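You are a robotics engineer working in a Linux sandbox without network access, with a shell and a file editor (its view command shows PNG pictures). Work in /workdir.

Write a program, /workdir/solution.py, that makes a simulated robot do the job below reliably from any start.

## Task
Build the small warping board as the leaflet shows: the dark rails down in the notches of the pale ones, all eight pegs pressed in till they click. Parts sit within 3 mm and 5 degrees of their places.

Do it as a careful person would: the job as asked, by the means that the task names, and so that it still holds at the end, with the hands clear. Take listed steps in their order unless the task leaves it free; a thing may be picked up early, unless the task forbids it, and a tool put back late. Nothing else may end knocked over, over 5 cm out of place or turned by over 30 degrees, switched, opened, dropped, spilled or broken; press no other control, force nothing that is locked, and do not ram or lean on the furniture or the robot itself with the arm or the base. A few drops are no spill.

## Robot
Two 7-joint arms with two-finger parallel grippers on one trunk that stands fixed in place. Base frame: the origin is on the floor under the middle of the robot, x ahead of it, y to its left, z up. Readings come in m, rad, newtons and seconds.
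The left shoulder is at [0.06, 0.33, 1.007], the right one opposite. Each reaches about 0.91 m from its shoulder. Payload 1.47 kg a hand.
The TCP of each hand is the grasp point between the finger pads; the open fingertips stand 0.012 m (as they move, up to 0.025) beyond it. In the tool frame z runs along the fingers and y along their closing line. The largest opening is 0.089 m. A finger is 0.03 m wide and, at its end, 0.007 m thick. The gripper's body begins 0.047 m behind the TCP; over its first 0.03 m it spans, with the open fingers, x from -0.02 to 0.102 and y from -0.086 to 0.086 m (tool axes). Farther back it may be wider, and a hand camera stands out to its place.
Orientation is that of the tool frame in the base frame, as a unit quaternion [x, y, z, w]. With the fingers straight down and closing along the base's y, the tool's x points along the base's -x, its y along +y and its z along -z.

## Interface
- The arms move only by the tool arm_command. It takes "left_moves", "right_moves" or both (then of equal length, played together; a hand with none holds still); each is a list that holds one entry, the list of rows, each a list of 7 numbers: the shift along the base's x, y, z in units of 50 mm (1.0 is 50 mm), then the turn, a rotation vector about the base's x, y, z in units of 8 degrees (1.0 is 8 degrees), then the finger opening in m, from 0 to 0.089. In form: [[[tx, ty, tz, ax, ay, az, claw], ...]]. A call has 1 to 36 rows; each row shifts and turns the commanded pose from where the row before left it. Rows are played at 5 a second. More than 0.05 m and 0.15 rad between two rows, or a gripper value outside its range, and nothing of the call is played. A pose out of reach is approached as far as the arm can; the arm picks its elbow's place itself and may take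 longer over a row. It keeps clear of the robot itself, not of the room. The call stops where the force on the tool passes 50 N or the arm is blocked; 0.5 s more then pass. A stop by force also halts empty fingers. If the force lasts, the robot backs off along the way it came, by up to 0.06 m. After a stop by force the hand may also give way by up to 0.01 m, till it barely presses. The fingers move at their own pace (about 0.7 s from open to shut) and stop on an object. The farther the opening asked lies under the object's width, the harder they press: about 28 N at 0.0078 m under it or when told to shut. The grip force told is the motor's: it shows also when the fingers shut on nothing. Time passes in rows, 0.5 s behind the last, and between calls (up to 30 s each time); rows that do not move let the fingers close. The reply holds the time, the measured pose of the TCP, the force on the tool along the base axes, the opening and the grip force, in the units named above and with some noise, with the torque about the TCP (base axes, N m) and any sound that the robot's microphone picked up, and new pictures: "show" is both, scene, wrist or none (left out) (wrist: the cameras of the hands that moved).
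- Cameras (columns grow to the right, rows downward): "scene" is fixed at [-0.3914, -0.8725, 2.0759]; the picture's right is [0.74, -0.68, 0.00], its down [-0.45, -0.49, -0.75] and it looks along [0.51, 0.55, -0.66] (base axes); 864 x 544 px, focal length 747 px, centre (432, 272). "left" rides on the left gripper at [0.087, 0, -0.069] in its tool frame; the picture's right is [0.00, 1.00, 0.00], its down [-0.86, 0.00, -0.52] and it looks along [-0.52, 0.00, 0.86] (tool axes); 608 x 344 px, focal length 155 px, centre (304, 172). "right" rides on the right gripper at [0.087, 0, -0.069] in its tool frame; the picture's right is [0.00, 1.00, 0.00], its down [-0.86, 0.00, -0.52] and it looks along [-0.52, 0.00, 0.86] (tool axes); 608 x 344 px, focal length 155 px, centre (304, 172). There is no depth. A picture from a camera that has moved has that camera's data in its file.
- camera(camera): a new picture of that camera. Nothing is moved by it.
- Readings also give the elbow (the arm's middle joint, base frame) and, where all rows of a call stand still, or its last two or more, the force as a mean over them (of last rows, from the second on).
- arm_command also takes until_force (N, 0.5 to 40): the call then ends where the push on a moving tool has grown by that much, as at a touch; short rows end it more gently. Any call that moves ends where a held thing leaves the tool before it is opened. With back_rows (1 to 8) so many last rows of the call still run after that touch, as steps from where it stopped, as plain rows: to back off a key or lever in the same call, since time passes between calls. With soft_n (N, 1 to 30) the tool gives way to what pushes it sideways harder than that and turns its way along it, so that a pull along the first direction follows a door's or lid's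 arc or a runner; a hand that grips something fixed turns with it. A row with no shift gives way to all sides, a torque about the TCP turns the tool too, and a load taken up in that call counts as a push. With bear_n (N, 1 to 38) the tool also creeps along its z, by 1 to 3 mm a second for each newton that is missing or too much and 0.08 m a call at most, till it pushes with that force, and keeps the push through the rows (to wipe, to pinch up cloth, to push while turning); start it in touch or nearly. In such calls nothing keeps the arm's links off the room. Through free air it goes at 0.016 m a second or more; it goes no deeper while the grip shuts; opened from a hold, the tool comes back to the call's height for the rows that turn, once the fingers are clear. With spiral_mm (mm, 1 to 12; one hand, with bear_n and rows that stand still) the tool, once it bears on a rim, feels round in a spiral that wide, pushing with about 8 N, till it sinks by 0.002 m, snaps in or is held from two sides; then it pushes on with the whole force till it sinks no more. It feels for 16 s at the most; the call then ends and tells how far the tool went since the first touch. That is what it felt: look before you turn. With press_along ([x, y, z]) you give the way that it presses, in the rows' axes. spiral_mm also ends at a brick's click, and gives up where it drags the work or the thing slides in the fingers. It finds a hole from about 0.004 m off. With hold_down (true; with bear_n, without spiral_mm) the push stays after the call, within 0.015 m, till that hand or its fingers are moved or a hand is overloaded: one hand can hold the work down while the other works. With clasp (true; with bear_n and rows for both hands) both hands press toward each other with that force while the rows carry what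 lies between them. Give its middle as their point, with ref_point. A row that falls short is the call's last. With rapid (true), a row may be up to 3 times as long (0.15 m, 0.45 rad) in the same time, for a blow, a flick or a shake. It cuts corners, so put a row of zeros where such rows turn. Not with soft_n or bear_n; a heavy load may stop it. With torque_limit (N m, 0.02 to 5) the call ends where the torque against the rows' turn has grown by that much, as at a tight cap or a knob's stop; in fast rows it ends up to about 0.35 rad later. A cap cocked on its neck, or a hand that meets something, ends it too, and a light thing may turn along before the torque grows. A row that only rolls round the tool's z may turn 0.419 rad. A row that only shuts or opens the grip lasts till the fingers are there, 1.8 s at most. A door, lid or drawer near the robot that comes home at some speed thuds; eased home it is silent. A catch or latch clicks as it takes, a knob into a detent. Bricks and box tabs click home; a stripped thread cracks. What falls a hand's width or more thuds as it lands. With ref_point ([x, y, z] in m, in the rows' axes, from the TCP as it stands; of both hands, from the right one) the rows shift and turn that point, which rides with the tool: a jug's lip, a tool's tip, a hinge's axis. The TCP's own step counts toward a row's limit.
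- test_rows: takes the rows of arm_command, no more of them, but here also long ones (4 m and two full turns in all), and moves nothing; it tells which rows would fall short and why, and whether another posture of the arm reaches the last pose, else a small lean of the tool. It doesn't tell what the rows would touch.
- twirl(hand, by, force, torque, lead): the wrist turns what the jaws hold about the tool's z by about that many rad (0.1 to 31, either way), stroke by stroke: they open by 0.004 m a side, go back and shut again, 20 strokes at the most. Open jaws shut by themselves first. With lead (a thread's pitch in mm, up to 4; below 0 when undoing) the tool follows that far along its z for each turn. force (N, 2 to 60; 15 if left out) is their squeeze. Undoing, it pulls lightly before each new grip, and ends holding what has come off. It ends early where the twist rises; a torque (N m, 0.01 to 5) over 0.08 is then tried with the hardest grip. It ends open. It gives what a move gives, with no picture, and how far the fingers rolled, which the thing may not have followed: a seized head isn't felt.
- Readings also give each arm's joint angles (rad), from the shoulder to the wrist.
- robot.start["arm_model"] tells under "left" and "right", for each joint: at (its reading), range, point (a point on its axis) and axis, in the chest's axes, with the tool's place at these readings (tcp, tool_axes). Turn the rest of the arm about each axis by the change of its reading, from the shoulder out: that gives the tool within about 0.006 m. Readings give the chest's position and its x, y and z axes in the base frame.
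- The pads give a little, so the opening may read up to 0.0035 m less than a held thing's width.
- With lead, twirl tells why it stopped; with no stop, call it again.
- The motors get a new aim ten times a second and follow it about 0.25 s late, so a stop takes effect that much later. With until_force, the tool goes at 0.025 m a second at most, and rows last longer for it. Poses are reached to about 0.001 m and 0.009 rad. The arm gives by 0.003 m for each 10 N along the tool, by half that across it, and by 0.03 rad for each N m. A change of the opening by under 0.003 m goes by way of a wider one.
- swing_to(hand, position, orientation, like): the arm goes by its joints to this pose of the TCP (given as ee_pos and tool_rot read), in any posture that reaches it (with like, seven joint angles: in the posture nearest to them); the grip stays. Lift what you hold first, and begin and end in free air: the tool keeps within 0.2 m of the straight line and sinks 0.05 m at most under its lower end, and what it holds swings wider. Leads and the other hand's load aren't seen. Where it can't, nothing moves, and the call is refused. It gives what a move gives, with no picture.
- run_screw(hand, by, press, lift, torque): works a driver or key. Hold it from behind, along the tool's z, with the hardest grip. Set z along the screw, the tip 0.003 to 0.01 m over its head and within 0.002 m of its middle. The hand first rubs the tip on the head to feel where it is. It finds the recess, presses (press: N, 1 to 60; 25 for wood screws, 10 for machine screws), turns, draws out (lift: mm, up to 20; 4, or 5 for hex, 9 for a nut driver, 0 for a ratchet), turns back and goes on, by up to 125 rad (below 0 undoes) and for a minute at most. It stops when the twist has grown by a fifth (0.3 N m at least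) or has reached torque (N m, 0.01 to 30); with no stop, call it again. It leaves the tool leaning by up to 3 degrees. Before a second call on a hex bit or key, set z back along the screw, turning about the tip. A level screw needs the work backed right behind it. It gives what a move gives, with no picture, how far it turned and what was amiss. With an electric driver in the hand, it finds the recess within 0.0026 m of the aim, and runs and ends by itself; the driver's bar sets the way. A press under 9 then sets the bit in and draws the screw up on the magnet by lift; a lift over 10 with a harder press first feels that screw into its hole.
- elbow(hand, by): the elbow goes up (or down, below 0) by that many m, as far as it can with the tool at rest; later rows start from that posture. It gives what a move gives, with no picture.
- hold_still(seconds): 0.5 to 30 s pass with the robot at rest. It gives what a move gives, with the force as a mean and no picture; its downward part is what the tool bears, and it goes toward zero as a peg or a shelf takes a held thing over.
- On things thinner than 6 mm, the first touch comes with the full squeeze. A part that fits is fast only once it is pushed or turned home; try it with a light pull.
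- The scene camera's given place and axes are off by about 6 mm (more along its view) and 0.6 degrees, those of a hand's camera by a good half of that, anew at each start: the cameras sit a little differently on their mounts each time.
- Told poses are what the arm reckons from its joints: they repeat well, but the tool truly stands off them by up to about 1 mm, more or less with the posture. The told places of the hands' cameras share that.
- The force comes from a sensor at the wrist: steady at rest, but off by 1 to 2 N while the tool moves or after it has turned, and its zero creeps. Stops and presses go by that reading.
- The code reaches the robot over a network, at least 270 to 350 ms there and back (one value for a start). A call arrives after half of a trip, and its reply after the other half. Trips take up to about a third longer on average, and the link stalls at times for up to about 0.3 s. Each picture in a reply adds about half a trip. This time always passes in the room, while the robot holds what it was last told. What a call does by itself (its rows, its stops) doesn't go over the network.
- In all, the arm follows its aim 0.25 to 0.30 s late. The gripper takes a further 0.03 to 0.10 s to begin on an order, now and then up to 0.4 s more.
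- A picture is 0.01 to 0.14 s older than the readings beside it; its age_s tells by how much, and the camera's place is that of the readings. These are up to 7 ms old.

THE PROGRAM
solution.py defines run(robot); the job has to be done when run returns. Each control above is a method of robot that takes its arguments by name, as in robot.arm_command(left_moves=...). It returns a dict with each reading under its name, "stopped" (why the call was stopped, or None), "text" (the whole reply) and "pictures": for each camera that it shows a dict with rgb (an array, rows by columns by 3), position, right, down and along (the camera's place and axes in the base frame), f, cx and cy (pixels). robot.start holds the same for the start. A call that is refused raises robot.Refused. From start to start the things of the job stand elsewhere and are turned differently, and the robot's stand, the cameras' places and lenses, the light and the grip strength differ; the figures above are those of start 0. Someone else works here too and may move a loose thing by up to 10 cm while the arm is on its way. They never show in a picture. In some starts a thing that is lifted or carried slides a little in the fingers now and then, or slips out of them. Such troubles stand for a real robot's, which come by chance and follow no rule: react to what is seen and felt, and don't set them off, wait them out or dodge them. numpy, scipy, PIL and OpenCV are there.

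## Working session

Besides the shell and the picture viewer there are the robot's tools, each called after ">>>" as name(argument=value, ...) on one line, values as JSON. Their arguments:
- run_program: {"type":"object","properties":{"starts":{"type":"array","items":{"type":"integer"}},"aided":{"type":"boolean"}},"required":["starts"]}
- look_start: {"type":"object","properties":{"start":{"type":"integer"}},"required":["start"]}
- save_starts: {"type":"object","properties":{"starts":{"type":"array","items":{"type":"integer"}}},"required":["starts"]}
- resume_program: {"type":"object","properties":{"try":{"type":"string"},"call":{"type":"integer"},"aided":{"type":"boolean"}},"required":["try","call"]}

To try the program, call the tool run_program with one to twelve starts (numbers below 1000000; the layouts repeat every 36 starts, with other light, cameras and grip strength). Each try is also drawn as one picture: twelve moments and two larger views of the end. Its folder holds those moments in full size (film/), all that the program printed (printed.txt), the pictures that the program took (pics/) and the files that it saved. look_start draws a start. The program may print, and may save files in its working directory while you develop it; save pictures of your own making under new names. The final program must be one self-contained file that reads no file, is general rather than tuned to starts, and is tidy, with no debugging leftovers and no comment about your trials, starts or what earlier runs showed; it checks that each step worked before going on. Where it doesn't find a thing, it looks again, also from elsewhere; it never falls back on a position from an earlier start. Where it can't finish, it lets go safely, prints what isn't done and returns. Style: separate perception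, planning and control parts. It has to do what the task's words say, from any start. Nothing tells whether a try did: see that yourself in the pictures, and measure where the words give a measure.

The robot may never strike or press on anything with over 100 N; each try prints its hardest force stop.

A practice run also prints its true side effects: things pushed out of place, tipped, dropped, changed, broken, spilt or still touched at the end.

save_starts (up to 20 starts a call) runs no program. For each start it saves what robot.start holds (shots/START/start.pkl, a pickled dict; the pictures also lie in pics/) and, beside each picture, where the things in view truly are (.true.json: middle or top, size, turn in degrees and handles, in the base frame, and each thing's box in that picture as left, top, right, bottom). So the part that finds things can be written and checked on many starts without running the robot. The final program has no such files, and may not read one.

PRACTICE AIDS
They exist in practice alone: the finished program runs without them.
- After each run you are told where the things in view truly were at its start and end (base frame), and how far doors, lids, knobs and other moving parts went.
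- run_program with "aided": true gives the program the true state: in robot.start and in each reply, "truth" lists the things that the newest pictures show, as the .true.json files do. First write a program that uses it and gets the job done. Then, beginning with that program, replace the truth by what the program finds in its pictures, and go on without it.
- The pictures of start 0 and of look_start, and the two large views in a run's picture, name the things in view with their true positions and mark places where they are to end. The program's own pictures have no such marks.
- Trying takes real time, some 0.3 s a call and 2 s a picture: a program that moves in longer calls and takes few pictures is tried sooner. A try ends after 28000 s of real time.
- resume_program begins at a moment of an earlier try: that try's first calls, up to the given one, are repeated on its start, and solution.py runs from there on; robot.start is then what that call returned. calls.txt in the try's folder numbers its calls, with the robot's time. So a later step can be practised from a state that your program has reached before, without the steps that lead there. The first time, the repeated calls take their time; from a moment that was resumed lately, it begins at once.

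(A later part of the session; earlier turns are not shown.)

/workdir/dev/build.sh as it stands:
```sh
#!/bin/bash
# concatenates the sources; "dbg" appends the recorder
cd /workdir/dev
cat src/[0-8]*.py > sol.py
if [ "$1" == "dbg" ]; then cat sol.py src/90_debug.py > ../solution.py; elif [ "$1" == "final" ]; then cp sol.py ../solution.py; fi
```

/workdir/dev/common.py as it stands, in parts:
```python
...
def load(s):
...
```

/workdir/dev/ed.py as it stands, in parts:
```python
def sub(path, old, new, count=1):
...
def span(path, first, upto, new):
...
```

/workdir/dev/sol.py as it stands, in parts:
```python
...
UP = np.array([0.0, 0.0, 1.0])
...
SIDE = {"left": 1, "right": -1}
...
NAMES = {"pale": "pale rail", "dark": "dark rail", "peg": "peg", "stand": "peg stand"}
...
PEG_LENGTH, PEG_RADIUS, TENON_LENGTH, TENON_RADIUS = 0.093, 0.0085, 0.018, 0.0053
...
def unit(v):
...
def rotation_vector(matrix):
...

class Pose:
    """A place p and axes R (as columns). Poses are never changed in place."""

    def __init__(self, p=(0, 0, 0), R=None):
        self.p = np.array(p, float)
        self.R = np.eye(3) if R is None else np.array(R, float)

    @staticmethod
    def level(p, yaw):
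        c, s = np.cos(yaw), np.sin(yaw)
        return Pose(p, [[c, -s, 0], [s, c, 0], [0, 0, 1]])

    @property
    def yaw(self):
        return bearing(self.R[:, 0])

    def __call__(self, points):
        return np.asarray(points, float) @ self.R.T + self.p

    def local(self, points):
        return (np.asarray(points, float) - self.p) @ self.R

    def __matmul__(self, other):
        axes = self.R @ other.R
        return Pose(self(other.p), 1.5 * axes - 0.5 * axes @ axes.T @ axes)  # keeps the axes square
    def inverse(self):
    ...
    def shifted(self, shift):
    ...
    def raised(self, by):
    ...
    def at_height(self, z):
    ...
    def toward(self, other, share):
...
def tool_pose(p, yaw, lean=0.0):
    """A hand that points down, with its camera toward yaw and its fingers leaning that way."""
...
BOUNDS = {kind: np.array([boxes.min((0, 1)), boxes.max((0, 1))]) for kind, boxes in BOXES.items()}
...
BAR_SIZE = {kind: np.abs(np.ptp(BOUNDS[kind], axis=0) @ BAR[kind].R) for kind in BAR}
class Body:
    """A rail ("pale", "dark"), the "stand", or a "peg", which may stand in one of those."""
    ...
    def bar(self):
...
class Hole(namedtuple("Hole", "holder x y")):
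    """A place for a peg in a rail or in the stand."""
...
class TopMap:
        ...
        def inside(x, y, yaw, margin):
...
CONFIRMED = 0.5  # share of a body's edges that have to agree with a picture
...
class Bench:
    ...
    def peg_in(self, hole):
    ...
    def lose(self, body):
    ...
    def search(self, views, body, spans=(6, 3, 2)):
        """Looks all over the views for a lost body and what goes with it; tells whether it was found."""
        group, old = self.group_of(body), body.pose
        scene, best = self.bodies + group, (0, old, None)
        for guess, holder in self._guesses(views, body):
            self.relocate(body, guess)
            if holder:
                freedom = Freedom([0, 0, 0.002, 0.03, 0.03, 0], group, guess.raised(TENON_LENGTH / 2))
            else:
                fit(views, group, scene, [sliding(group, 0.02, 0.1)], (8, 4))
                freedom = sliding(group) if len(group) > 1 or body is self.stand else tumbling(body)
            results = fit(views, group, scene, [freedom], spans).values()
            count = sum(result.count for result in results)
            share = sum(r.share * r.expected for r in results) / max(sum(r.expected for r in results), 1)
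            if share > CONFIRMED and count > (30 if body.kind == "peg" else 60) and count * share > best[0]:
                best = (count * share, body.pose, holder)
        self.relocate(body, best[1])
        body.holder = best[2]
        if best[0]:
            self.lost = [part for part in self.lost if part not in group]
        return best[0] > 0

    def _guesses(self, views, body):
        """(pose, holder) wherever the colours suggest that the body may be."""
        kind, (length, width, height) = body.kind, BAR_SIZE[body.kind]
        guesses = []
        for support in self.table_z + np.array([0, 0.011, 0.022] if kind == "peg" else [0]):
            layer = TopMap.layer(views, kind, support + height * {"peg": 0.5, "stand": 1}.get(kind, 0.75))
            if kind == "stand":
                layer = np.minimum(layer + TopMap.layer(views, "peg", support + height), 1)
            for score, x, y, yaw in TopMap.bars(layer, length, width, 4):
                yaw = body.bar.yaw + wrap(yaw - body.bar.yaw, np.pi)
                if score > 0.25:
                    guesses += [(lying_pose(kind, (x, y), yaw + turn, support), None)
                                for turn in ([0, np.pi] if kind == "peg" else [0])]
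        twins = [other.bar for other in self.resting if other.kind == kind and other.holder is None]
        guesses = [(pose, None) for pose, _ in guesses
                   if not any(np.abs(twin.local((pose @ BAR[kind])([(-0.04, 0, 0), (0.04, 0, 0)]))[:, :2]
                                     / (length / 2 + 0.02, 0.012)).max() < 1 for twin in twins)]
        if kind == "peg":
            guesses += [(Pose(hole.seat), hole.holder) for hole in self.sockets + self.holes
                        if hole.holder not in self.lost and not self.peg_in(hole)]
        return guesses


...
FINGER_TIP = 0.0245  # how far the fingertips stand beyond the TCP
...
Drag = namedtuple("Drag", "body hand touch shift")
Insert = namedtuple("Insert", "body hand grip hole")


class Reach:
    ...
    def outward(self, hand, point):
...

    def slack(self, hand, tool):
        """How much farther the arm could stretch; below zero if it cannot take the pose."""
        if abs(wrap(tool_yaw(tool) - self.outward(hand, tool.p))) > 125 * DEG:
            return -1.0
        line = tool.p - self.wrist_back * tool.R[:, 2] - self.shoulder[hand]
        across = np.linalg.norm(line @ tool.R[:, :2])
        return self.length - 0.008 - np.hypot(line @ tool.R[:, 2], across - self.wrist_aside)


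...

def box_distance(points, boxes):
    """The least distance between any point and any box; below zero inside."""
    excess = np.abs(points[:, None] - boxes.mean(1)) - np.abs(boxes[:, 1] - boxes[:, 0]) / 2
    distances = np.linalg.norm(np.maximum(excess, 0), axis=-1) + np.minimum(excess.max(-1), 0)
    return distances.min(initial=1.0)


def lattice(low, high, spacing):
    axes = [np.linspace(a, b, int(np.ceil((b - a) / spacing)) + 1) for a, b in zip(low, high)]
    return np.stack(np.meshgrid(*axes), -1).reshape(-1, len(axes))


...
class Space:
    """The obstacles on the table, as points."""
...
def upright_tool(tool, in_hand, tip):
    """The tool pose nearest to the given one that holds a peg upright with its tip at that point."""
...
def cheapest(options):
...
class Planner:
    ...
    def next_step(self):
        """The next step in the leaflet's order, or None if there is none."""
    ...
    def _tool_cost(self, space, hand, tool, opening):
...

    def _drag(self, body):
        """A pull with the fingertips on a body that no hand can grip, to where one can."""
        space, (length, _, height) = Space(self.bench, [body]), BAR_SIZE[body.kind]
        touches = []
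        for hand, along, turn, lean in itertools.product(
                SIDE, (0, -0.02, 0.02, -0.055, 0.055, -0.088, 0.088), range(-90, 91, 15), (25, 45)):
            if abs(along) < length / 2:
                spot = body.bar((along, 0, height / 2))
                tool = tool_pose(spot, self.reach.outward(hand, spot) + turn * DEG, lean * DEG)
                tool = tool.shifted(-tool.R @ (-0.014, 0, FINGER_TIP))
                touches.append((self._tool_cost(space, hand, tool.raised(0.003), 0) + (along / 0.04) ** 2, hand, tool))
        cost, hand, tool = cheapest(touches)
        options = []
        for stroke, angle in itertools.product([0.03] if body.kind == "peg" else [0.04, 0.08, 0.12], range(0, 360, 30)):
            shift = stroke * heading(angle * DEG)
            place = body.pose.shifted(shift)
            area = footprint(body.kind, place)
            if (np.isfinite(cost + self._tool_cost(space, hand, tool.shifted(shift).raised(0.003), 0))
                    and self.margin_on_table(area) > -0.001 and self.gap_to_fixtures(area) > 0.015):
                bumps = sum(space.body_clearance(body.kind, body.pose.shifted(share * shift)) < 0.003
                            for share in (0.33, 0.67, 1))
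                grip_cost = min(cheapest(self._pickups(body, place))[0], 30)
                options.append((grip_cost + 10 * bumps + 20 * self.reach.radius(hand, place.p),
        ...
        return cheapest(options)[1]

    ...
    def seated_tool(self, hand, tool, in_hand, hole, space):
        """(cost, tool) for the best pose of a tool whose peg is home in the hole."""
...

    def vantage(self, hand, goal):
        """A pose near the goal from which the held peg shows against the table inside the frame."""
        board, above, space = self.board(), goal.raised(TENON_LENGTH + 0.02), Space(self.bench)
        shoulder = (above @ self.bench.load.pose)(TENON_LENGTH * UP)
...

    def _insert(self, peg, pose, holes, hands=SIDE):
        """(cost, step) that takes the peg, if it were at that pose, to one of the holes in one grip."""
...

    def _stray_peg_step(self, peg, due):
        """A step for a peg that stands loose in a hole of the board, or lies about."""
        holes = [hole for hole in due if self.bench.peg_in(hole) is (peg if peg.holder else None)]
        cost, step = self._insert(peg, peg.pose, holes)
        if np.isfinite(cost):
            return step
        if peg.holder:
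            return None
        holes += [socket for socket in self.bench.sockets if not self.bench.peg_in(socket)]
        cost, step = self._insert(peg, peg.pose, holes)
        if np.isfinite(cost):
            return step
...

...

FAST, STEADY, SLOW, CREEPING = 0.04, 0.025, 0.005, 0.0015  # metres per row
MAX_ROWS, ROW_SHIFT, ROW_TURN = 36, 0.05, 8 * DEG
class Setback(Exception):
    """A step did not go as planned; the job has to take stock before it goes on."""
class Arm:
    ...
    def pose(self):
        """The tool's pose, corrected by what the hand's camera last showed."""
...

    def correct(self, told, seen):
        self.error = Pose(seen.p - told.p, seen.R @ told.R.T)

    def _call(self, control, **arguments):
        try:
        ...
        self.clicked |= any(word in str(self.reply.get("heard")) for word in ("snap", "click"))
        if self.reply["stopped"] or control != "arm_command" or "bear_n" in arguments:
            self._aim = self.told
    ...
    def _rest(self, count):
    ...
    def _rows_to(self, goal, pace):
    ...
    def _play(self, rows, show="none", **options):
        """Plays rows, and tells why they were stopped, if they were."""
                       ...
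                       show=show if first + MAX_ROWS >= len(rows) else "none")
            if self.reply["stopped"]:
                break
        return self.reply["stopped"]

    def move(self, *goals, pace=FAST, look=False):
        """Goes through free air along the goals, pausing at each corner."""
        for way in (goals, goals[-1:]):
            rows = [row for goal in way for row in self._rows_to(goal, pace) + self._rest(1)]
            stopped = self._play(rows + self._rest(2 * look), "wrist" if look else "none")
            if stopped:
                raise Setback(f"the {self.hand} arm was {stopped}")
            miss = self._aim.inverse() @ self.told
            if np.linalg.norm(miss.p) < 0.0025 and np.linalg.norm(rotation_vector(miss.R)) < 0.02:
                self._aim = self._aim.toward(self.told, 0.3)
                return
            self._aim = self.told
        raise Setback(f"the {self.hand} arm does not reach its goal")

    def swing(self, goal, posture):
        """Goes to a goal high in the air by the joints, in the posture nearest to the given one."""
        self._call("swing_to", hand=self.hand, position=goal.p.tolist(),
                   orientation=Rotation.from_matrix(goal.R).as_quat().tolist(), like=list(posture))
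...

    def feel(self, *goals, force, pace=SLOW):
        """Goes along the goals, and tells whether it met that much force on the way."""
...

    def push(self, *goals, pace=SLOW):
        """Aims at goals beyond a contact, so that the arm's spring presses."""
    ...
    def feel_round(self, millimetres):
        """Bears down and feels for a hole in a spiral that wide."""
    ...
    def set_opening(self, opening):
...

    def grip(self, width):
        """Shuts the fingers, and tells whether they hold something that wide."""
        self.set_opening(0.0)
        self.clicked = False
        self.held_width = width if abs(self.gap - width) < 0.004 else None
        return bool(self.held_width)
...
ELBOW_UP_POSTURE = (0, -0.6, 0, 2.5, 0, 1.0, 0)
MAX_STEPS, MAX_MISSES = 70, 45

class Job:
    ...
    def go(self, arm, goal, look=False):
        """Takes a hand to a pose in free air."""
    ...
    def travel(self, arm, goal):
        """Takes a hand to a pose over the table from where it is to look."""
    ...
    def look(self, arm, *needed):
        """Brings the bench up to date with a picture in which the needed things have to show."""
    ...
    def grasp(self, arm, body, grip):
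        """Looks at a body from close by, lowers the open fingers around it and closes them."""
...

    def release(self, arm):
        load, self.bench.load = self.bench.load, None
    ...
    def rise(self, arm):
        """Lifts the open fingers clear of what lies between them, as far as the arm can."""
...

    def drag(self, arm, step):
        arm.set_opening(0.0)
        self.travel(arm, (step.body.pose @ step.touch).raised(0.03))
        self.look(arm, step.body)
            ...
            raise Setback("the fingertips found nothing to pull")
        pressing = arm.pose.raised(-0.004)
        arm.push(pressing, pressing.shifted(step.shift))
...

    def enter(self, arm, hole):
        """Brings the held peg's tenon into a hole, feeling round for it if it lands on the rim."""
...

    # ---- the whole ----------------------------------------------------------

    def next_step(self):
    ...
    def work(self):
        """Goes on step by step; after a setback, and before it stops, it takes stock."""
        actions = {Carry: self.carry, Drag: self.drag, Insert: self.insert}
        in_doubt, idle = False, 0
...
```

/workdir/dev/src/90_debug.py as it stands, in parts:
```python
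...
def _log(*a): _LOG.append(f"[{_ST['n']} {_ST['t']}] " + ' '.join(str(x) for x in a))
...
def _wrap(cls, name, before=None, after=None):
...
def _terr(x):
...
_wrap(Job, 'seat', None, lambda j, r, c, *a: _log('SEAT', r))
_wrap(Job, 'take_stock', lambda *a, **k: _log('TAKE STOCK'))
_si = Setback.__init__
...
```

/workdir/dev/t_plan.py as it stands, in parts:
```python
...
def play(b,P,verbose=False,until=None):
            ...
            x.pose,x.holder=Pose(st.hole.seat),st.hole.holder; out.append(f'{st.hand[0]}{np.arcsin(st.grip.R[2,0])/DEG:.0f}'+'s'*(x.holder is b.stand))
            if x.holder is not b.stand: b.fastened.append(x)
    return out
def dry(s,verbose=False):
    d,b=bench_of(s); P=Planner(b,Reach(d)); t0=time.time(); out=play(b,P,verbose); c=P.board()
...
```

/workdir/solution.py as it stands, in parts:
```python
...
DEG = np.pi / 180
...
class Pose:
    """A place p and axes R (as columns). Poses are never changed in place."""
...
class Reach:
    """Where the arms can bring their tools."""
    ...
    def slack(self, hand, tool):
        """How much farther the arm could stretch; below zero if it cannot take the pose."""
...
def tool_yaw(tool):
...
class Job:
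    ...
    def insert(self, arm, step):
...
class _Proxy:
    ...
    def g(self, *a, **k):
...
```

```bash
cd /workdir/dev; python3 - <<'EOF'
import pickle,numpy as np,sys
sys.path.insert(0,'..')
from solution import *
r=pickle.load(open('../runs/019_start12/rec.pkl','rb')); R=Reach(r[0][2]); print(R.length,R.wrist_back,R.wrist_aside)
np.set_printoptions(precision=2)
for i in range(360,372):
    n,k,d=r[i]; P=Pose(d['left_ee_pos'],Rotation.from_quat(d['left_tool_rot']).as_matrix())
    rows=k.get('left_moves',[[]])[0]; segs=[(np.array(g[0])[:6]*len(g)*np.r_[50,50,50,8,8,8]).round().astype(int).tolist() for g in (list(g) for _,g in itertools.groupby(rows)) if any(g[0][:6])]
    print(i,n,segs,'->',P.p*1000,round(tool_yaw(P)/DEG),round(np.arcsin(P.R[2,0])/DEG),'slack %.3f'%R.slack('left',P),np.array(d['left_joint angles']),d['left_force'])
EOF
```

```text
0.6488285108212893 0.24679898 0.07598778501153712
360 arm_command [] -> [ 489.8  300.6 1048.5] 0 31 slack 0.319 [ 0.19 -0.54 -0.1   2.51 -0.17  0.64  0.2 ] [-0.2, 0.0, 0.0]
361 arm_command [[188, -107, -104, 1, 9, -14], [110, -90, -105, 3, 8, -14], [0, 0, -12, 0, 0, 0]] -> [787.5 104.7 827.3] -28 13 slack 0.008 [ 0.29  1.09  0.01  0.84  0.04  0.99 -0.22] [0.3, 0.1, 0.0]
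362 arm_command [[2, -2, 1, 2, 3, 0]] -> [787.9 102.5 829. ] -28 10 slack -0.006 [ 0.29  1.39  0.02  0.26  0.01  1.32 -0.2 ] [0.0, -0.3, -0.4]
363 arm_command [[2, 0, -2, 0, 0, 0]] -> [787.8 102.7 828.6] -28 10 slack -0.006 [ 0.29  1.39  0.02  0.26  0.01  1.32 -0.2 ] [-0.1, -0.2, -0.3]
364 arm_command [[1, 0, -47, 0, 0, 0]] -> [788.6 102.9 781.5] -28 10 slack -0.005 [ 0.28  1.29  0.03  0.59 -0.01  1.1  -0.2 ] [-0.1, 0.0, 0.0]
365 arm_command [] -> [788.7 102.5 781.9] -28 10 slack -0.007 [ 0.29  1.33  0.03  0.5  -0.01  1.15 -0.2 ] [0.3, -0.1, 1.5]
366 arm_command [[-1, 0, 85, 0, 0, 0], [-29, -150, 0, -5, -6, -16], [-100, -112, 0, -6, -5, -16], [0, 0, -50, 0, 0, 0]] -> [784.8 103.8 866.4] -28 10 slack -0.008 [ 0.29  1.24  0.04  0.43 -0.01  1.3  -0.19] [0.0, 0.1, -0.1]
367 arm_command [[-125, -264, -51, -11, -10, -32]] -> [ 673.2 -157.2  852.5] -60 27 slack 0.031 [ 0.48  0.98  0.27  1.1  -0.04  0.65 -0.44] [0.6, 1.1, 1.8]
368 arm_command [[0, 0, 17, 0, 0, 0], [115, 260, 0, 12, 13, 31], [0, 0, -48, 0, 0, 0]] -> [782.9  93.1 869. ] -29 10 slack -0.008 [ 0.3   1.27  0.06  0.37 -0.02  1.33 -0.2 ] [0.0, 0.0, -0.1]
369 arm_command [[6, 9, -47, 0, 0, 1]] -> [787.8 102.3 822.3] -28 10 slack -0.008 [ 0.29  1.3   0.02  0.44  0.01  1.24 -0.2 ] [-0.6, 0.0, 0.6]
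370 arm_command [[-1, 0, -63, 0, 0, 0]] -> [789.  101.8 775.3] -28 10 slack -0.007 [ 0.29  1.32  0.02  0.53  0.01  1.12 -0.2 ] [0.3, -0.3, 0.3]
371 arm_command [] -> [788.  102.2 775.2] -28 10 slack -0.005 [ 0.29  1.3   0.02  0.58  0.01  1.09 -0.2 ] [0.4, 0.0, -0.2]
```

```bash
cd /workdir/dev; export OMP_NUM_THREADS=1; cat > e.py <<'EOF'
from ed import *
# ---- control
sub('C','FAST, STEADY, SLOW, CREEPING = 0.04, 0.025, 0.005, 0.0015','FAST, STEADY, SLOW = 0.04, 0.025, 0.005')
sub('C','''        if self.reply["stopped"] or control != "arm_command" or "bear_n" in arguments:''','''        cut_short = self.reply["stopped"] or "out of reach" in self.reply["text"]
        if cut_short or control != "arm_command" or "bear_n" in arguments:''')
span('C','    def move(self,','    def swing(','''    def move(self, *goals, pace=FAST, look=False):
        """Goes through free air along the goals, pausing at each corner; a near miss is made good."""
        for way in (goals, goals[-1:]):
            rows = [row for goal in way for row in self._rows_to(goal, pace) + self._rest(1)]
            stopped = self._play(rows + self._rest(2 * look), "wrist" if look else "none")
            if stopped:
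                raise Setback(f"the {self.hand} arm was {stopped}")
            miss = goals[-1].inverse() @ self.pose
            if np.linalg.norm(miss.p) < 0.0025 and np.linalg.norm(rotation_vector(miss.R)) < 0.02:
                self._aim = self._aim.toward(self.told, 0.3)
                return
            self._aim = self.told
            if np.linalg.norm(miss.p) > 0.015:
                break
        raise Setback(f"the {self.hand} arm does not reach its goal")

''')
sub('C','''            if self.reply["stopped"]:
                break
        return''','''            if self.was_cut_short:
                break
        return''')
sub('C','''        cut_short = self.reply["stopped"] or "out of reach" in self.reply["text"]
        if cut_short or''','''        if self.was_cut_short or''')
sub('C','''    def correct(self''','''    @property
    def was_cut_short(self):
        return bool(self.reply["stopped"]) or "out of reach" in self.reply["text"]

    def correct(self''')
span('C','    def feel(self,','    def push(','''    def feel(self, goal, force):
        """Goes slowly toward the goal, and tells whether it met that much force on the way."""
        return bool(self._play(self._rows_to(goal, SLOW) + self._rest(1), until_force=force))

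''')
sub('C','''    def grip(self, width):
        """Shuts the fingers, and tells whether they hold something that wide."""
        self.set_opening(0.0)
        self.clicked = False
''','''    def shut(self):
        self.set_opening(0.0)
        self.clicked = False

    def grip(self, width):
        """Shuts the fingers, and tells whether they hold something that wide."""
        self.shut()
''')
# ---- geometry / bench
span('P','def box_distance(','def lattice(','')
sub('G','''class Pose:''','''def box_distance(points, boxes):
    """The least distance between any point and any box (two opposite corners); below zero inside."""
    excess = np.abs(points[:, None] - boxes.mean(1)) - np.abs(boxes[:, 1] - boxes[:, 0]) / 2
    distances = np.linalg.norm(np.maximum(excess, 0), axis=-1) + np.minimum(excess.max(-1), 0)
    return distances.min(initial=1.0)


class Pose:''')
sub('B','''            if share > CONFIRMED and count > (30 if body.kind == "peg" else 60) and count * share > best[0]:
''','''            plausible = count > 30 and (holder or self._can_lie(body)) if body.kind == "peg" else count > 60
            if plausible and share > CONFIRMED and count * share > best[0]:
''')
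sub('B','''    def _guesses(self''','''    def _can_lie(self, peg):
        """Whether a loose peg is clear of the table and the other things, and is not one of the leaflet's."""
        axis = peg.pose(np.outer(np.linspace(TENON_LENGTH, PEG_LENGTH - 0.005, 8), UP))
        if self.leaflet and (np.abs(self.leaflet.pose.local(peg.bar.p)[:2]) < self.leaflet.half_size).all():
            return False
        return axis[:, 2].min() > self.table_z + 0.003 and all(
            box_distance(other.pose.local(axis), BOUNDS[other.kind][None]) > 0.002 for other in self.resting)

    def _guesses(self''')
# ---- planning
sub('P','''Insert = namedtuple("Insert", "body hand grip hole")
''','''Insert = namedtuple("Insert", "body hand grip hole")
Press = namedtuple("Press", "body hand touch")
''')
sub('P','''    def slack(self''','''    def give(self, hand, point):
        """The way that a tool yields to a push from below: round its shoulder."""
        line = unit(point - self.shoulder[hand])
        return unit(UP - line[2] * line)

    def slack(self''')
span('P','    def _drag(self, body):','        options = []\n        for stroke','''    def _touch(self, body, spots, leans):
        """(cost, hand, tool) that sets the shut fingertips on one of the spots on a body, preferably its middle."""
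        space, touches = Space(self.bench, [body]), []
        for hand, spot, turn, lean in itertools.product(SIDE, spots, range(-90, 91, 15), np.array(leans) * DEG):
            tool = tool_pose(spot, self.reach.outward(hand, spot) + turn * DEG, lean)
            tool = tool.shifted(-tool.R @ (-0.014 * np.sign(lean), 0, FINGER_TIP))
            aside = np.linalg.norm((spot - body.bar.p)[:2])
            touches.append((self._tool_cost(space, hand, tool.raised(0.003), 0) + (aside / 0.04) ** 2 + lean, hand, tool))
        return cheapest(touches)

    def _drag(self, body):
        """A pull with the fingertips on a body that no hand can grip, to where one can."""
        space, (length, _, height) = Space(self.bench, [body]), BAR_SIZE[body.kind]
        spots = [(x, 0, height / 2) for x in (0, -0.02, 0.02, -0.055, 0.055, -0.088, 0.088) if abs(x) < length / 2]
        cost, hand, tool = self._touch(body, body.bar(spots), (25, 45))
''')
span('P','    def _stray_peg_step(','        holes += [socket','''    def _stray_peg_step(self, peg, due):
        """A step for a peg that stands loose in a hole of the board, or lies about."""
        if peg.holder:
            cost, hand, tool = self._touch(peg, [peg.pose(PEG_LENGTH * UP)], (0, 15, 25, 35, 45))
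            possible = np.isfinite(cost) and any(self.bench.peg_in(hole) is peg for hole in due)
            return Press(peg, hand, peg.pose.inverse() @ tool) if possible else None
        holes = [hole for hole in due if not self.bench.peg_in(hole)]
        cost, step = self._insert(peg, peg.pose, holes)
        if np.isfinite(cost):
            return step
''')
# ---- job
span('J','    def drag(self, arm, step):','        pressing =','''    def drag(self, arm, step):
        self.touch(arm, step.body, step.touch)
''')
sub('J','''    def release(self, arm):''','''    def touch(self, arm, body, touch):
        """Looks at a body from close by and sets the shut fingertips on it."""
        arm.shut()
        self.travel(arm, (body.pose @ touch).raised(0.03))
        self.look(arm, body)
        tool = body.pose @ touch
        arm.move(tool.raised(0.02))
        if not arm.feel(tool.raised(-0.008), force=4):
            self.rise(arm)
            body.holder = None
            self.bench.lose(body)
            raise Setback(f"the fingertips did not meet a {NAMES[body.kind]}")

    def release(self, arm):''')
span('J','    def enter(self, arm, hole):','    # ---- the whole','''    def gauge(self, arm, hole, seated):
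        """Feels how far the held peg stands out of the fingers, by setting its tip down beside the hole."""
        beside = Hole(hole.holder, hole.x - 0.025 * np.sign(hole.x), 0).seat + TENON_LENGTH * UP
        touching = upright_tool(seated, self.bench.load.pose, beside)
        self.go(arm, touching.raised(0.02))
        if arm.feel(touching.raised(-0.012), force=3):
            peg = (arm.pose @ self.bench.load.pose).at_height(beside[2] + REBOUND)
            self.bench.load = self.bench.load._replace(pose=arm.pose.inverse() @ peg)
        arm.move(arm.pose.raised(0.02))

    def enter(self, arm, hole):
        """Brings the held peg's tenon into a hole, feeling round for it if it lands on the rim."""
        for spiral in (4, 5, 7, 10):
            arm.push(arm.pose.raised(TENON_LENGTH + 0.012), pace=2 * SLOW)
            cost, goal = self.planner.seated_tool(arm.hand, arm.pose, self.bench.load.pose, hole, Space(self.bench))
            if not np.isfinite(cost):
                break
            self.gauge(arm, hole, goal)
            above = upright_tool(goal, self.bench.load.pose, hole.seat).raised(TENON_LENGTH + 0.02)
            self.travel(arm, self.planner.vantage(arm.hand, above) if hole in self.bench.holes else above)
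            self.look(arm, hole.holder)
            goal = upright_tool(goal, self.bench.load.pose, hole.seat)
            self.go(arm, goal.raised(TENON_LENGTH + 0.006))
            arm.feel(goal.raised(0.004), force=5)
            if arm.pose.p[2] > goal.p[2] + 0.008:
                arm.feel_round(spiral)
            if arm.clicked or arm.pose.p[2] < goal.p[2] + 0.008:
                return
        raise Setback("a peg does not find its hole")

    def insert(self, arm, step):
        self.grasp(arm, step.body, step.grip)
        self.enter(arm, step.hole)
        self.release(arm)
        step.body.pose, step.body.holder = Pose(step.hole.seat), step.hole.holder
        if arm.clicked:
            self.bench.fastened.append(step.body)
        self.rise(arm)

    def press(self, arm, step):
        """Presses a peg on its head, harder each time, until it clicks."""
        self.touch(arm, step.body, step.touch)
        touching = arm.pose
        for depth in (0.015, 0.022, 0.029):
            if not arm.clicked:
                arm.push(touching.shifted(-depth * self.reach.give(arm.hand, touching.p)))
        arm.push(touching, touching.raised(0.02))
        if not arm.clicked:
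            raise Setback("a peg does not click")
        self.bench.fastened.append(step.body)

''')
sub('J','Drag: self.drag, Insert: self.insert}','Drag: self.drag, Insert: self.insert, Press: self.press}')
sub('J','''MAX_STEPS, MAX_MISSES''','''REBOUND = 0.001  # how far a hand stands off a surface after a stop at its touch
MAX_STEPS, MAX_MISSES''')
sub('P','''    def vantage(self, hand, goal):
        """A pose near the goal from which the held peg shows against the table inside the frame."""
        board, above, space = self.board(), goal.raised(TENON_LENGTH + 0.02), Space(self.bench)''','''    def vantage(self, hand, above):
        """A pose near one above a hole, from which the held peg shows against the table inside the frame."""
        board, space = self.board(), Space(self.bench)''')
sub('D',"_wrap(Job, 'take_stock'","""_wrap(Job, 'gauge', lambda j, *a: j.bench.load.pose, lambda j, r, c, a, *x: _log('  gauge', c.local(j.bench.load.pose.p) * 1000, 'err', _terr(Body('peg', a.pose @ j.bench.load.pose))))
_wrap(Job, 'take_stock'""")
EOF
python3 e.py; ./build.sh dbg; python3 - <<'EOF'
import pickle
r=pickle.load(open('../runs/019_start12/rec.pkl','rb'))
print(r[366][2]['text'][:600]); print({n:sorted(k for k in d if k in('text','stopped')) for n,k,d in r})
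print([l for n,k,d in r if n=='elbow' for l in d['text'].split('\n') if 'reach' in l][:3])
EOF
python3 t_plan.py 3 4 12 | grep '|'
```

```text
time: 904.5
left_ee_pos: [0.7848, 0.1038, 0.8664]
left_tool_rot: [0.966, -0.243, 0.085, 0.016]
left_force: [0.0, 0.1, -0.1]
left_moment: [-0.03, 0.0, -0.01]
left_finger_gap: 0.0168
left_finger_force: 25.2
left_joint angles: [0.286, 1.241, 0.04, 0.426, -0.014, 1.304, -0.194]
left_elbow: [0.342, 0.2449, 1.0521]
left hand out of reach, approached as far as the arm can: row 6 (row 6: the arm is stretched; short by 0.022 m and 0.035 rad)
right_ee_pos: [0.34, -0.3599, 1.0072]
right_tool_rot: [1.0, -0.001, 0.0, 0.0]
right_force: [0.1, -0.3, -0.9]
right_moment: [0.05, 0.0, 0.0]
right_finger_gap: 0.051
{'start': ['stopped', 'text'], 'arm_command': ['stopped', 'text'], 'elbow': ['stopped', 'text'], 'swing_to': ['stopped', 'text']}
['left hand out of reach, approached as far as the arm can: row 1', 'right hand out of reach, approached as far as the arm can: row 1', 'right hand out of reach, approached as far as the arm can: row 1']
3 paJl0/0 daJr0/0 DRAGdar daJr15/2 l25 r25 l15 l15 l15 l35 l15 l15 | 0.679 -0.05 15 edge 0.503 2s
4 pa-r0/25 paJr42/5 da-r0/75 daJr0/0 DRAGdar daJr15/27 l25 r15 l25 l15 r25 l15 l35 l15 | 0.678 -0.12 0 edge 0.548 2s
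12 pa-l15/2 DRAGpal paJl15/2 daJr0/0 daJr30/3 l25 l15 l15 l15 l15 l15 l15 l15 | 0.666 0.04 0 edge 0.548 2s
```

```bash
cd /workdir/dev; export OMP_NUM_THREADS=1; python3 - <<'EOF'
s=open('t_plan.py').read()
s=s.replace("""            if x.holder is not b.stand: b.fastened.append(x)""","""            if x.holder is not b.stand:
                pr=P.next_step(); out[-1]+=f'({pr.hand[0]*(pr.hand!=st.hand)}{abs(np.arcsin(pr.touch.R[2,0])/DEG):.0f})' if isinstance(pr,Press) else '(NOPRESS)'
                b.fastened.append(x)""")
open('t_plan.py','w').write(s)
EOF
python3 t_plan.py | sed 's/[pd]a[J-][lr][0-9/]* //g' | cut -d'|' -f1 | awk 'NR%3==1 || /NO/'
```

```text
0 l25(25) l15(0) l15(15) l15(0) l15(25) l15(0) l15(15) l15(0) 
3 DRAGdar l25(r0) r25(25) l15(0) l15(15) l15(r0) l35(r25) l15(0) l15(25) 
6 l15(r0) r35(0) l15(0) l15(15) l15(r0) l35(r15) l15(0) l25(r15) 
9 l15(r0) r35(15) l15(0) l15(15) l15(r0) l35(r15) l15(0) l15(25) 
12 DRAGpal l25(r15) l15(0) l15(15) l15(0) l15(25) l15(0) l15(15) l15(0) 
15 l25(r15) l15(0) l15(15) l15(0) l15(15) l15(0) l15(15) l15(0) 
18 l15(r0) l35(r15) l15(15) l15(0) l15(r15) l15(0) l15(15) l15(0) 
21 l15(0) l15(r15) l15(0) l15(0) l15(0) l15(15) l15(0) l15(15) 
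24 l15(r0) r25(15) l15(0) l15(15) l15(0) l25(r15) l15(0) l15(25) 
27 l15(r0) r15(15) l15(25) l15(0) l35(r15) l15(r0) l25(25) l15(0) 
30 l15(r0) r25(15) l15(15) l15(0) l35(r15) l15(r0) l15(25) l15(0) 
33 l25(25) l15(0) l15(15) l15(0) l15(15) l15(0) l15(15) l15(0) 
```

>>> run_program(starts=[12,13,22,26,28,29,30,31], aided=true)

```text
start 12: the program ran to its end; ended at 721 s after 324 calls; force stops 0; side effects: none; picture: runs/020_start12/film.png
truly, at the start (base frame, m): long pale rail middle [0.683, -0.003, 0.75], turned -84.0 degrees; long pale rail middle [0.834, 0.036, 0.75], turned -89.0 degrees; short dark rail middle [0.727, -0.214, 0.75], turned -7.0 degrees; short dark rail middle [0.802, -0.319, 0.75], turned -10.0 degrees; board peg middle [0.599, 0.362, 0.793], turned -148.0 degrees; board peg middle [0.625, 0.32, 0.793], turned -148.0 degrees; board peg middle [0.651, 0.277, 0.793], turned -148.0 degrees; board peg middle [0.678, 0.234, 0.793], turned -148.0 degrees; board peg middle [0.65, 0.394, 0.793], turned -148.0 degrees; board peg middle [0.676, 0.351, 0.793], turned -148.0 degrees; board peg middle [0.703, 0.308, 0.793], turned -148.0 degrees; board peg middle [0.729, 0.266, 0.793], turned -148.0 degrees; door lever middle [0.389, 0.772, 1.021], turned to -0.0 degrees (shut 0.0, open 40.0); door middle [0.1, 0.772, 0.999], turned to 0.0 degrees (shut 0.0, open 100.0)
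truly, at the end (base frame, m): long pale rail middle [0.59, 0.037, 0.75], turned -90.0 degrees; long pale rail middle [0.735, 0.037, 0.75], turned -90.0 degrees; short dark rail middle [0.663, -0.077, 0.75], turned 0.0 degrees; short dark rail middle [0.662, 0.151, 0.75], turned 0.0 degrees; board peg middle [0.735, -0.001, 0.789], turned -178.0 degrees; board peg middle [0.735, 0.151, 0.788], turned -138.0 degrees; board peg middle [0.735, -0.077, 0.788], turned -113.0 degrees; board peg middle [0.591, -0.077, 0.789], turned -154.0 degrees; board peg middle [0.735, 0.075, 0.788], turned -175.0 degrees; board peg middle [0.591, 0.075, 0.789], turned -140.0 degrees; board peg middle [0.591, -0.001, 0.789], turned -154.0 degrees; board peg middle [0.59, 0.151, 0.789], turned -138.0 degrees; peg stand middle [0.664, 0.314, 0.752], turned -58.0 degrees
truly, parts that move: door lever turns from 0 (shut) to 40 (open) degrees: -0 at the start, -0 to -0 on the way, -0 at the end; door turns from 0 (shut) to 100 (open) degrees: 0 at the start, 0 to 0 on the way, 0 at the end
Done: the rails are joined, and all eight pegs have clicked.

start 13: the program ran to its end; ended at 631 s after 271 calls; force stops 0; side effects: none; picture: runs/020_start13/film.png
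truly, at the start (base frame, m): long pale rail middle [0.681, -0.106, 0.75], turned -8.0 degrees; long pale rail middle [0.76, 0.152, 0.75], turned -89.0 degrees; short dark rail middle [0.622, -0.233, 0.75], turned -4.0 degrees; short dark rail middle [0.66, -0.304, 0.75], turned -3.0 degrees; board peg middle [0.577, 0.385, 0.793], turned -173.0 degrees; board peg middle [0.582, 0.335, 0.793], turned -173.0 degrees; board peg middle [0.588, 0.285, 0.793], turned -173.0 degrees; board peg middle [0.594, 0.236, 0.793], turned -173.0 degrees; board peg middle [0.636, 0.392, 0.793], turned -173.0 degrees; board peg middle [0.642, 0.342, 0.793], turned -173.0 degrees; board peg middle [0.648, 0.292, 0.793], turned -173.0 degrees; board peg middle [0.654, 0.243, 0.793], turned -173.0 degrees; door lever middle [0.339, 0.772, 1.021], turned to -0.0 degrees (shut 0.0, open 40.0); door middle [0.05, 0.772, 0.999], turned to 0.0 degrees (shut 0.0, open 100.0)
truly, at the end (base frame, m): long pale rail middle [0.575, -0.041, 0.75], turned 91.0 degrees; long pale rail middle [0.719, -0.04, 0.75], turned -89.0 degrees; short dark rail middle [0.648, -0.154, 0.75], turned 0.0 degrees; short dark rail middle [0.645, 0.074, 0.75], turned 0.0 degrees; board peg middle [0.719, -0.002, 0.789], turned 154.0 degrees; board peg middle [0.719, -0.078, 0.789], turned 119.0 degrees; board peg middle [0.717, 0.074, 0.788], turned -142.0 degrees; board peg middle [0.72, -0.154, 0.788], turned 156.0 degrees; board peg middle [0.574, -0.003, 0.788], turned 148.0 degrees; board peg middle [0.575, -0.079, 0.789], turned 102.0 degrees; board peg middle [0.573, 0.073, 0.788], turned -148.0 degrees; board peg middle [0.576, -0.154, 0.789], turned -147.0 degrees; peg stand middle [0.615, 0.314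, 0.752], turned -83.0 degrees
truly, parts that move: door lever turns from 0 (shut) to 40 (open) degrees: -0 at the start, -0 to -0 on the way, -0 at the end; door turns from 0 (shut) to 100 (open) degrees: 0 at the start, 0 to 0 on the way, 0 at the end
Done: the rails are joined, and all eight pegs have clicked.

start 22: the program ran to its end; ended at 713 s after 303 calls; force stops 0; side effects: none; picture: runs/020_start22/film.png
truly, at the start (base frame, m): long pale rail middle [0.656, -0.02, 0.75], turned -103.0 degrees; long pale rail middle [0.773, -0.008, 0.75], turned -92.0 degrees; short dark rail middle [0.691, -0.23, 0.75], turned 6.0 degrees; short dark rail middle [0.736, -0.329, 0.75], turned 11.0 degrees; board peg middle [0.673, 0.404, 0.793], turned 170.0 degrees; board peg middle [0.665, 0.355, 0.793], turned 170.0 degrees; board peg middle [0.656, 0.306, 0.793], turned 170.0 degrees; board peg middle [0.648, 0.256, 0.793], turned 170.0 degrees; board peg middle [0.732, 0.394, 0.793], turned 170.0 degrees; board peg middle [0.724, 0.345, 0.793], turned 170.0 degrees; board peg middle [0.715, 0.295, 0.793], turned 170.0 degrees; board peg middle [0.707, 0.246, 0.793], turned 170.0 degrees; door lever middle [0.389, 0.772, 1.021], turned to -0.0 degrees (shut 0.0, open 40.0); door middle [0.1, 0.772, 0.999], turned to 0.0 degrees (shut 0.0, open 100.0)
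truly, at the end (base frame, m): long pale rail middle [0.59, 0.041, 0.75], turned -90.0 degrees; long pale rail middle [0.734, 0.041, 0.75], turned -90.0 degrees; short dark rail middle [0.662, -0.073, 0.75], turned 0.0 degrees; short dark rail middle [0.662, 0.155, 0.75], turned 0.0 degrees; board peg middle [0.591, 0.078, 0.79], turned 139.0 degrees; board peg middle [0.591, 0.002, 0.789], turned 112.0 degrees; board peg middle [0.59, 0.155, 0.788], turned 118.0 degrees; board peg middle [0.591, -0.074, 0.789], turned 104.0 degrees; board peg middle [0.734, 0.079, 0.789], turned 144.0 degrees; board peg middle [0.735, 0.002, 0.789], turned 107.0 degrees; board peg middle [0.734, 0.155, 0.788], turned 123.0 degrees; board peg middle [0.735, -0.073, 0.789], turned 112.0 degrees; peg stand middle [0.69, 0.324, 0.752], turned -100.0 degrees
truly, parts that move: door lever turns from 0 (shut) to 40 (open) degrees: -0 at the start, -0 to -0 on the way, -0 at the end; door turns from 0 (shut) to 100 (open) degrees: 0 at the start, 0 to 0 on the way, 0 at the end
Taking stock: a pale rail is not where it was.
Done: the rails are joined, and all eight pegs have clicked.

start 26: the program ran to its end; ended at 615 s after 268 calls; force stops 0; side effects: none; picture: runs/020_start26/film.png
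truly, at the start (base frame, m): long pale rail middle [0.609, 0.067, 0.75], turned -94.0 degrees; long pale rail middle [0.746, 0.032, 0.75], turned -76.0 degrees; short dark rail middle [0.766, -0.196, 0.75], turned -12.0 degrees; short dark rail middle [0.712, -0.284, 0.75], turned -7.0 degrees; board peg middle [0.728, 0.386, 0.793], turned 166.0 degrees; board peg middle [0.716, 0.338, 0.793], turned 166.0 degrees; board peg middle [0.703, 0.289, 0.793], turned 166.0 degrees; board peg middle [0.691, 0.241, 0.793], turned 166.0 degrees; board peg middle [0.786, 0.372, 0.793], turned 166.0 degrees; board peg middle [0.774, 0.323, 0.793], turned 166.0 degrees; board peg middle [0.762, 0.275, 0.793], turned 166.0 degrees; board peg middle [0.749, 0.226, 0.793], turned 166.0 degrees; door lever middle [0.389, 0.772, 1.021], turned to -0.0 degrees (shut 0.0, open 40.0); door middle [0.1, 0.772, 0.999], turned to 0.0 degrees (shut 0.0, open 100.0)
truly, at the end (base frame, m): long pale rail middle [0.59, 0.02, 0.75], turned -90.0 degrees; long pale rail middle [0.734, 0.02, 0.75], turned -90.0 degrees; short dark rail middle [0.661, 0.134, 0.75], turned 0.0 degrees; short dark rail middle [0.662, -0.094, 0.75], turned 0.0 degrees; board peg middle [0.589, 0.058, 0.788], turned 134.0 degrees; board peg middle [0.59, -0.019, 0.789], turned 109.0 degrees; board peg middle [0.59, 0.133, 0.789], turned 113.0 degrees; board peg middle [0.59, -0.095, 0.789], turned 99.0 degrees; board peg middle [0.734, 0.058, 0.788], turned 141.0 degrees; board peg middle [0.735, -0.018, 0.789], turned 116.0 degrees; board peg middle [0.734, 0.133, 0.789], turned 118.0 degrees; board peg middle [0.734, -0.094, 0.789], turned 107.0 degrees; peg stand middle [0.739, 0.306, 0.752], turned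 -104.0 degrees
truly, parts that move: door lever turns from 0 (shut) to 40 (open) degrees: -0 at the start, -0 to -0 on the way, -0 at the end; door turns from 0 (shut) to 100 (open) degrees: 0 at the start, 0 to 0 on the way, 0 at the end
Done: the rails are joined, and all eight pegs have clicked.

start 28: the program ran to its end; ended at 658 s after 287 calls; force stops 0; side effects: none; picture: runs/020_start28/film.png
truly, at the start (base frame, m): long pale rail middle [0.642, 0.023, 0.75], turned 89.0 degrees; long pale rail middle [0.718, 0.27, 0.75], turned 86.0 degrees; short dark rail middle [0.779, -0.206, 0.75], turned 11.0 degrees; short dark rail middle [0.715, -0.341, 0.75], turned -27.0 degrees; board peg middle [0.561, 0.379, 0.793], turned -176.0 degrees; board peg middle [0.565, 0.329, 0.793], turned -176.0 degrees; board peg middle [0.569, 0.28, 0.793], turned -176.0 degrees; board peg middle [0.573, 0.23, 0.793], turned -176.0 degrees; board peg middle [0.621, 0.384, 0.793], turned -176.0 degrees; board peg middle [0.625, 0.334, 0.793], turned -176.0 degrees; board peg middle [0.629, 0.284, 0.793], turned -176.0 degrees; board peg middle [0.632, 0.234, 0.793], turned -176.0 degrees; door lever middle [0.339, 0.722, 1.021], turned to -0.0 degrees (shut 0.0, open 40.0); door middle [0.05, 0.722, 0.999], turned to 0.0 degrees (shut 0.0, open 100.0)
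truly, at the end (base frame, m): long pale rail middle [0.577, 0.02, 0.75], turned 90.0 degrees; long pale rail middle [0.721, 0.018, 0.75], turned 90.0 degrees; short dark rail middle [0.648, -0.095, 0.75], turned -1.0 degrees; short dark rail middle [0.65, 0.133, 0.75], turned -1.0 degrees; board peg middle [0.721, 0.056, 0.788], turned 155.0 degrees; board peg middle [0.721, -0.02, 0.789], turned 109.0 degrees; board peg middle [0.722, 0.132, 0.788], turned -138.0 degrees; board peg middle [0.721, -0.096, 0.79], turned 115.0 degrees; board peg middle [0.578, 0.057, 0.789], turned 150.0 degrees; board peg middle [0.576, -0.018, 0.788], turned 102.0 degrees; board peg middle [0.578, 0.134, 0.789], turned -144.0 degrees; board peg middle [0.576, -0.094, 0.789], turned -144.0 degrees; peg stand middle [0.595, 0.306, 0.752], turned -86.0 degrees; door lever middle [0.339, 0.722, 1.021], turned to -0.0 degrees (shut 0.0, open 40.0)
truly, parts that move: door lever turns from 0 (shut) to 40 (open) degrees: -0 at the start, -0 to -0 on the way, -0 at the end; door turns from 0 (shut) to 100 (open) degrees: 0 at the start, 0 to 0 on the way, 0 at the end
Done: the rails are joined, and all eight pegs have clicked.

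start 29: the program ran to its end; ended at 636 s after 284 calls; force stops 0; side effects: none; picture: runs/020_start29/film.png
truly, at the start (base frame, m): long pale rail middle [0.575, -0.111, 0.75], turned -85.0 degrees; long pale rail middle [0.739, 0.083, 0.75], turned 84.0 degrees; short dark rail middle [0.735, -0.174, 0.75], turned 165.0 degrees; short dark rail middle [0.73, -0.282, 0.75], turned -12.0 degrees; board peg middle [0.573, 0.352, 0.793], turned -177.0 degrees; board peg middle [0.576, 0.302, 0.793], turned -177.0 degrees; board peg middle [0.578, 0.252, 0.793], turned -177.0 degrees; board peg middle [0.581, 0.202, 0.793], turned -177.0 degrees; board peg middle [0.633, 0.355, 0.793], turned -177.0 degrees; board peg middle [0.636, 0.305, 0.793], turned -177.0 degrees; board peg middle [0.638, 0.255, 0.793], turned -177.0 degrees; board peg middle [0.641, 0.205, 0.793], turned -177.0 degrees; peg stand middle [0.607, 0.278, 0.752], turned -87.0 degrees
truly, at the end (base frame, m): long pale rail middle [0.576, -0.079, 0.75], turned -90.0 degrees; long pale rail middle [0.72, -0.079, 0.75], turned 90.0 degrees; short dark rail middle [0.648, -0.193, 0.75], turned -180.0 degrees; short dark rail middle [0.647, 0.035, 0.75], turned 0.0 degrees; board peg middle [0.72, -0.041, 0.788], turned 139.0 degrees; board peg middle [0.72, -0.117, 0.789], turned 131.0 degrees; board peg middle [0.576, 0.035, 0.789], turned -151.0 degrees; board peg middle [0.72, -0.193, 0.789], turned 159.0 degrees; board peg middle [0.576, -0.042, 0.788], turned 145.0 degrees; board peg middle [0.576, -0.117, 0.788], turned 109.0 degrees; board peg middle [0.72, 0.035, 0.789], turned 119.0 degrees; board peg middle [0.576, -0.194, 0.789], turned 91.0 degrees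; peg stand middle [0.607, 0.278, 0.752], turned -87.0 degrees
Taking stock: the fingers did not get hold of a dark rail.
Done: the rails are joined, and all eight pegs have clicked.

start 30: the program ran to its end; ended at 731 s after 305 calls; force stops 0; side effects: none; picture: runs/020_start30/film.png
truly, at the start (base frame, m): long pale rail middle [0.607, -0.023, 0.75], turned -66.0 degrees; long pale rail middle [0.745, -0.028, 0.75], turned -84.0 degrees; short dark rail middle [0.658, -0.272, 0.75], turned 2.0 degrees; short dark rail middle [0.656, -0.335, 0.75], turned -1.0 degrees; board peg middle [0.598, 0.381, 0.793], turned -180.0 degrees; board peg middle [0.598, 0.331, 0.793], turned -180.0 degrees; board peg middle [0.599, 0.281, 0.793], turned -180.0 degrees; board peg middle [0.599, 0.231, 0.793], turned -180.0 degrees; board peg middle [0.658, 0.382, 0.793], turned -180.0 degrees; board peg middle [0.658, 0.332, 0.793], turned -180.0 degrees; board peg middle [0.659, 0.282, 0.793], turned -180.0 degrees; board peg middle [0.659, 0.232, 0.793], turned -180.0 degrees; door lever middle [0.339, 0.722, 1.021], turned to -0.0 degrees (shut 0.0, open 40.0); door middle [0.05, 0.722, 0.999], turned to 0.0 degrees (shut 0.0, open 100.0)
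truly, at the end (base frame, m): long pale rail middle [0.602, -0.044, 0.75], turned -84.0 degrees; long pale rail middle [0.745, -0.028, 0.75], turned -84.0 degrees; short dark rail middle [0.686, -0.15, 0.75], turned 6.0 degrees; short dark rail middle [0.661, 0.077, 0.75], turned 6.0 degrees; board peg middle [0.741, 0.009, 0.788], turned 149.0 degrees; board peg middle [0.749, -0.066, 0.789], turned 126.0 degrees; board peg middle [0.732, 0.085, 0.789], turned 118.0 degrees; board peg middle [0.757, -0.142, 0.789], turned 149.0 degrees; board peg middle [0.597, -0.006, 0.788], turned 64.0 degrees; board peg middle [0.606, -0.082, 0.788], turned 108.0 degrees; board peg middle [0.59, 0.069, 0.789], turned 112.0 degrees; board peg middle [0.614, -0.158, 0.789], turned 101.0 degrees; peg stand middle [0.628, 0.307, 0.752], turned -89.0 degrees; door lever middle [0.339, 0.722, 1.021], turned to -0.0 degrees (shut 0.0, open 40.0)
truly, parts that move: door lever turns from 0 (shut) to 40 (open) degrees: -0 at the start, -0 to -0 on the way, -0 at the end; door turns from 0 (shut) to 100 (open) degrees: 0 at the start, 0 to 0 on the way, 0 at the end
Taking stock: a part slipped out of the right hand.
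Taking stock: a part slipped out of the left hand.
Done: the rails are joined, and all eight pegs have clicked.

start 31: the program ran to its end; ended at 732 s after 320 calls; force stops 0; side effects: none; picture: runs/020_start31/film.png
truly, at the start (base frame, m): long pale rail middle [0.628, -0.051, 0.75], turned -74.0 degrees; long pale rail middle [0.756, -0.053, 0.75], turned -86.0 degrees; short dark rail middle [0.795, -0.275, 0.75], turned -173.0 degrees; short dark rail middle [0.721, -0.358, 0.75], turned 176.0 degrees; board peg middle [0.703, 0.407, 0.793], turned 170.0 degrees; board peg middle [0.694, 0.358, 0.793], turned 170.0 degrees; board peg middle [0.685, 0.308, 0.793], turned 170.0 degrees; board peg middle [0.676, 0.259, 0.793], turned 170.0 degrees; board peg middle [0.762, 0.396, 0.793], turned 170.0 degrees; board peg middle [0.753, 0.347, 0.793], turned 170.0 degrees; board peg middle [0.744, 0.298, 0.793], turned 170.0 degrees; board peg middle [0.735, 0.249, 0.793], turned 170.0 degrees; door lever middle [0.339, 0.722, 1.021], turned to -0.0 degrees (shut 0.0, open 40.0); door middle [0.05, 0.722, 0.999], turned to 0.0 degrees (shut 0.0, open 100.0)
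truly, at the end (base frame, m): long pale rail middle [0.579, 0.035, 0.75], turned -91.0 degrees; long pale rail middle [0.723, 0.033, 0.75], turned -91.0 degrees; short dark rail middle [0.652, 0.148, 0.75], turned 179.0 degrees; short dark rail middle [0.65, -0.08, 0.75], turned 179.0 degrees; board peg middle [0.579, 0.073, 0.788], turned 137.0 degrees; board peg middle [0.578, -0.003, 0.788], turned 112.0 degrees; board peg middle [0.58, 0.149, 0.789], turned 117.0 degrees; board peg middle [0.577, -0.079, 0.788], turned 103.0 degrees; board peg middle [0.724, 0.071, 0.788], turned 144.0 degrees; board peg middle [0.723, -0.005, 0.788], turned 118.0 degrees; board peg middle [0.725, 0.147, 0.788], turned 122.0 degrees; board peg middle [0.722, -0.081, 0.789], turned 110.0 degrees; peg stand middle [0.719, 0.328, 0.752], turned -100.0 degrees; door lever middle [0.339, 0.722, 1.021], turned to -0.0 degrees (shut 0.0, open 40.0)
truly, parts that move: door lever turns from 0 (shut) to 40 (open) degrees: -0 at the start, -0 to -0 on the way, -0 at the end; door turns from 0 (shut) to 100 (open) degrees: 0 at the start, 0 to 0 on the way, 0 at the end
Taking stock: a pale rail is not where it was.
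Done: the rails are joined, and all eight pegs have clicked.
```

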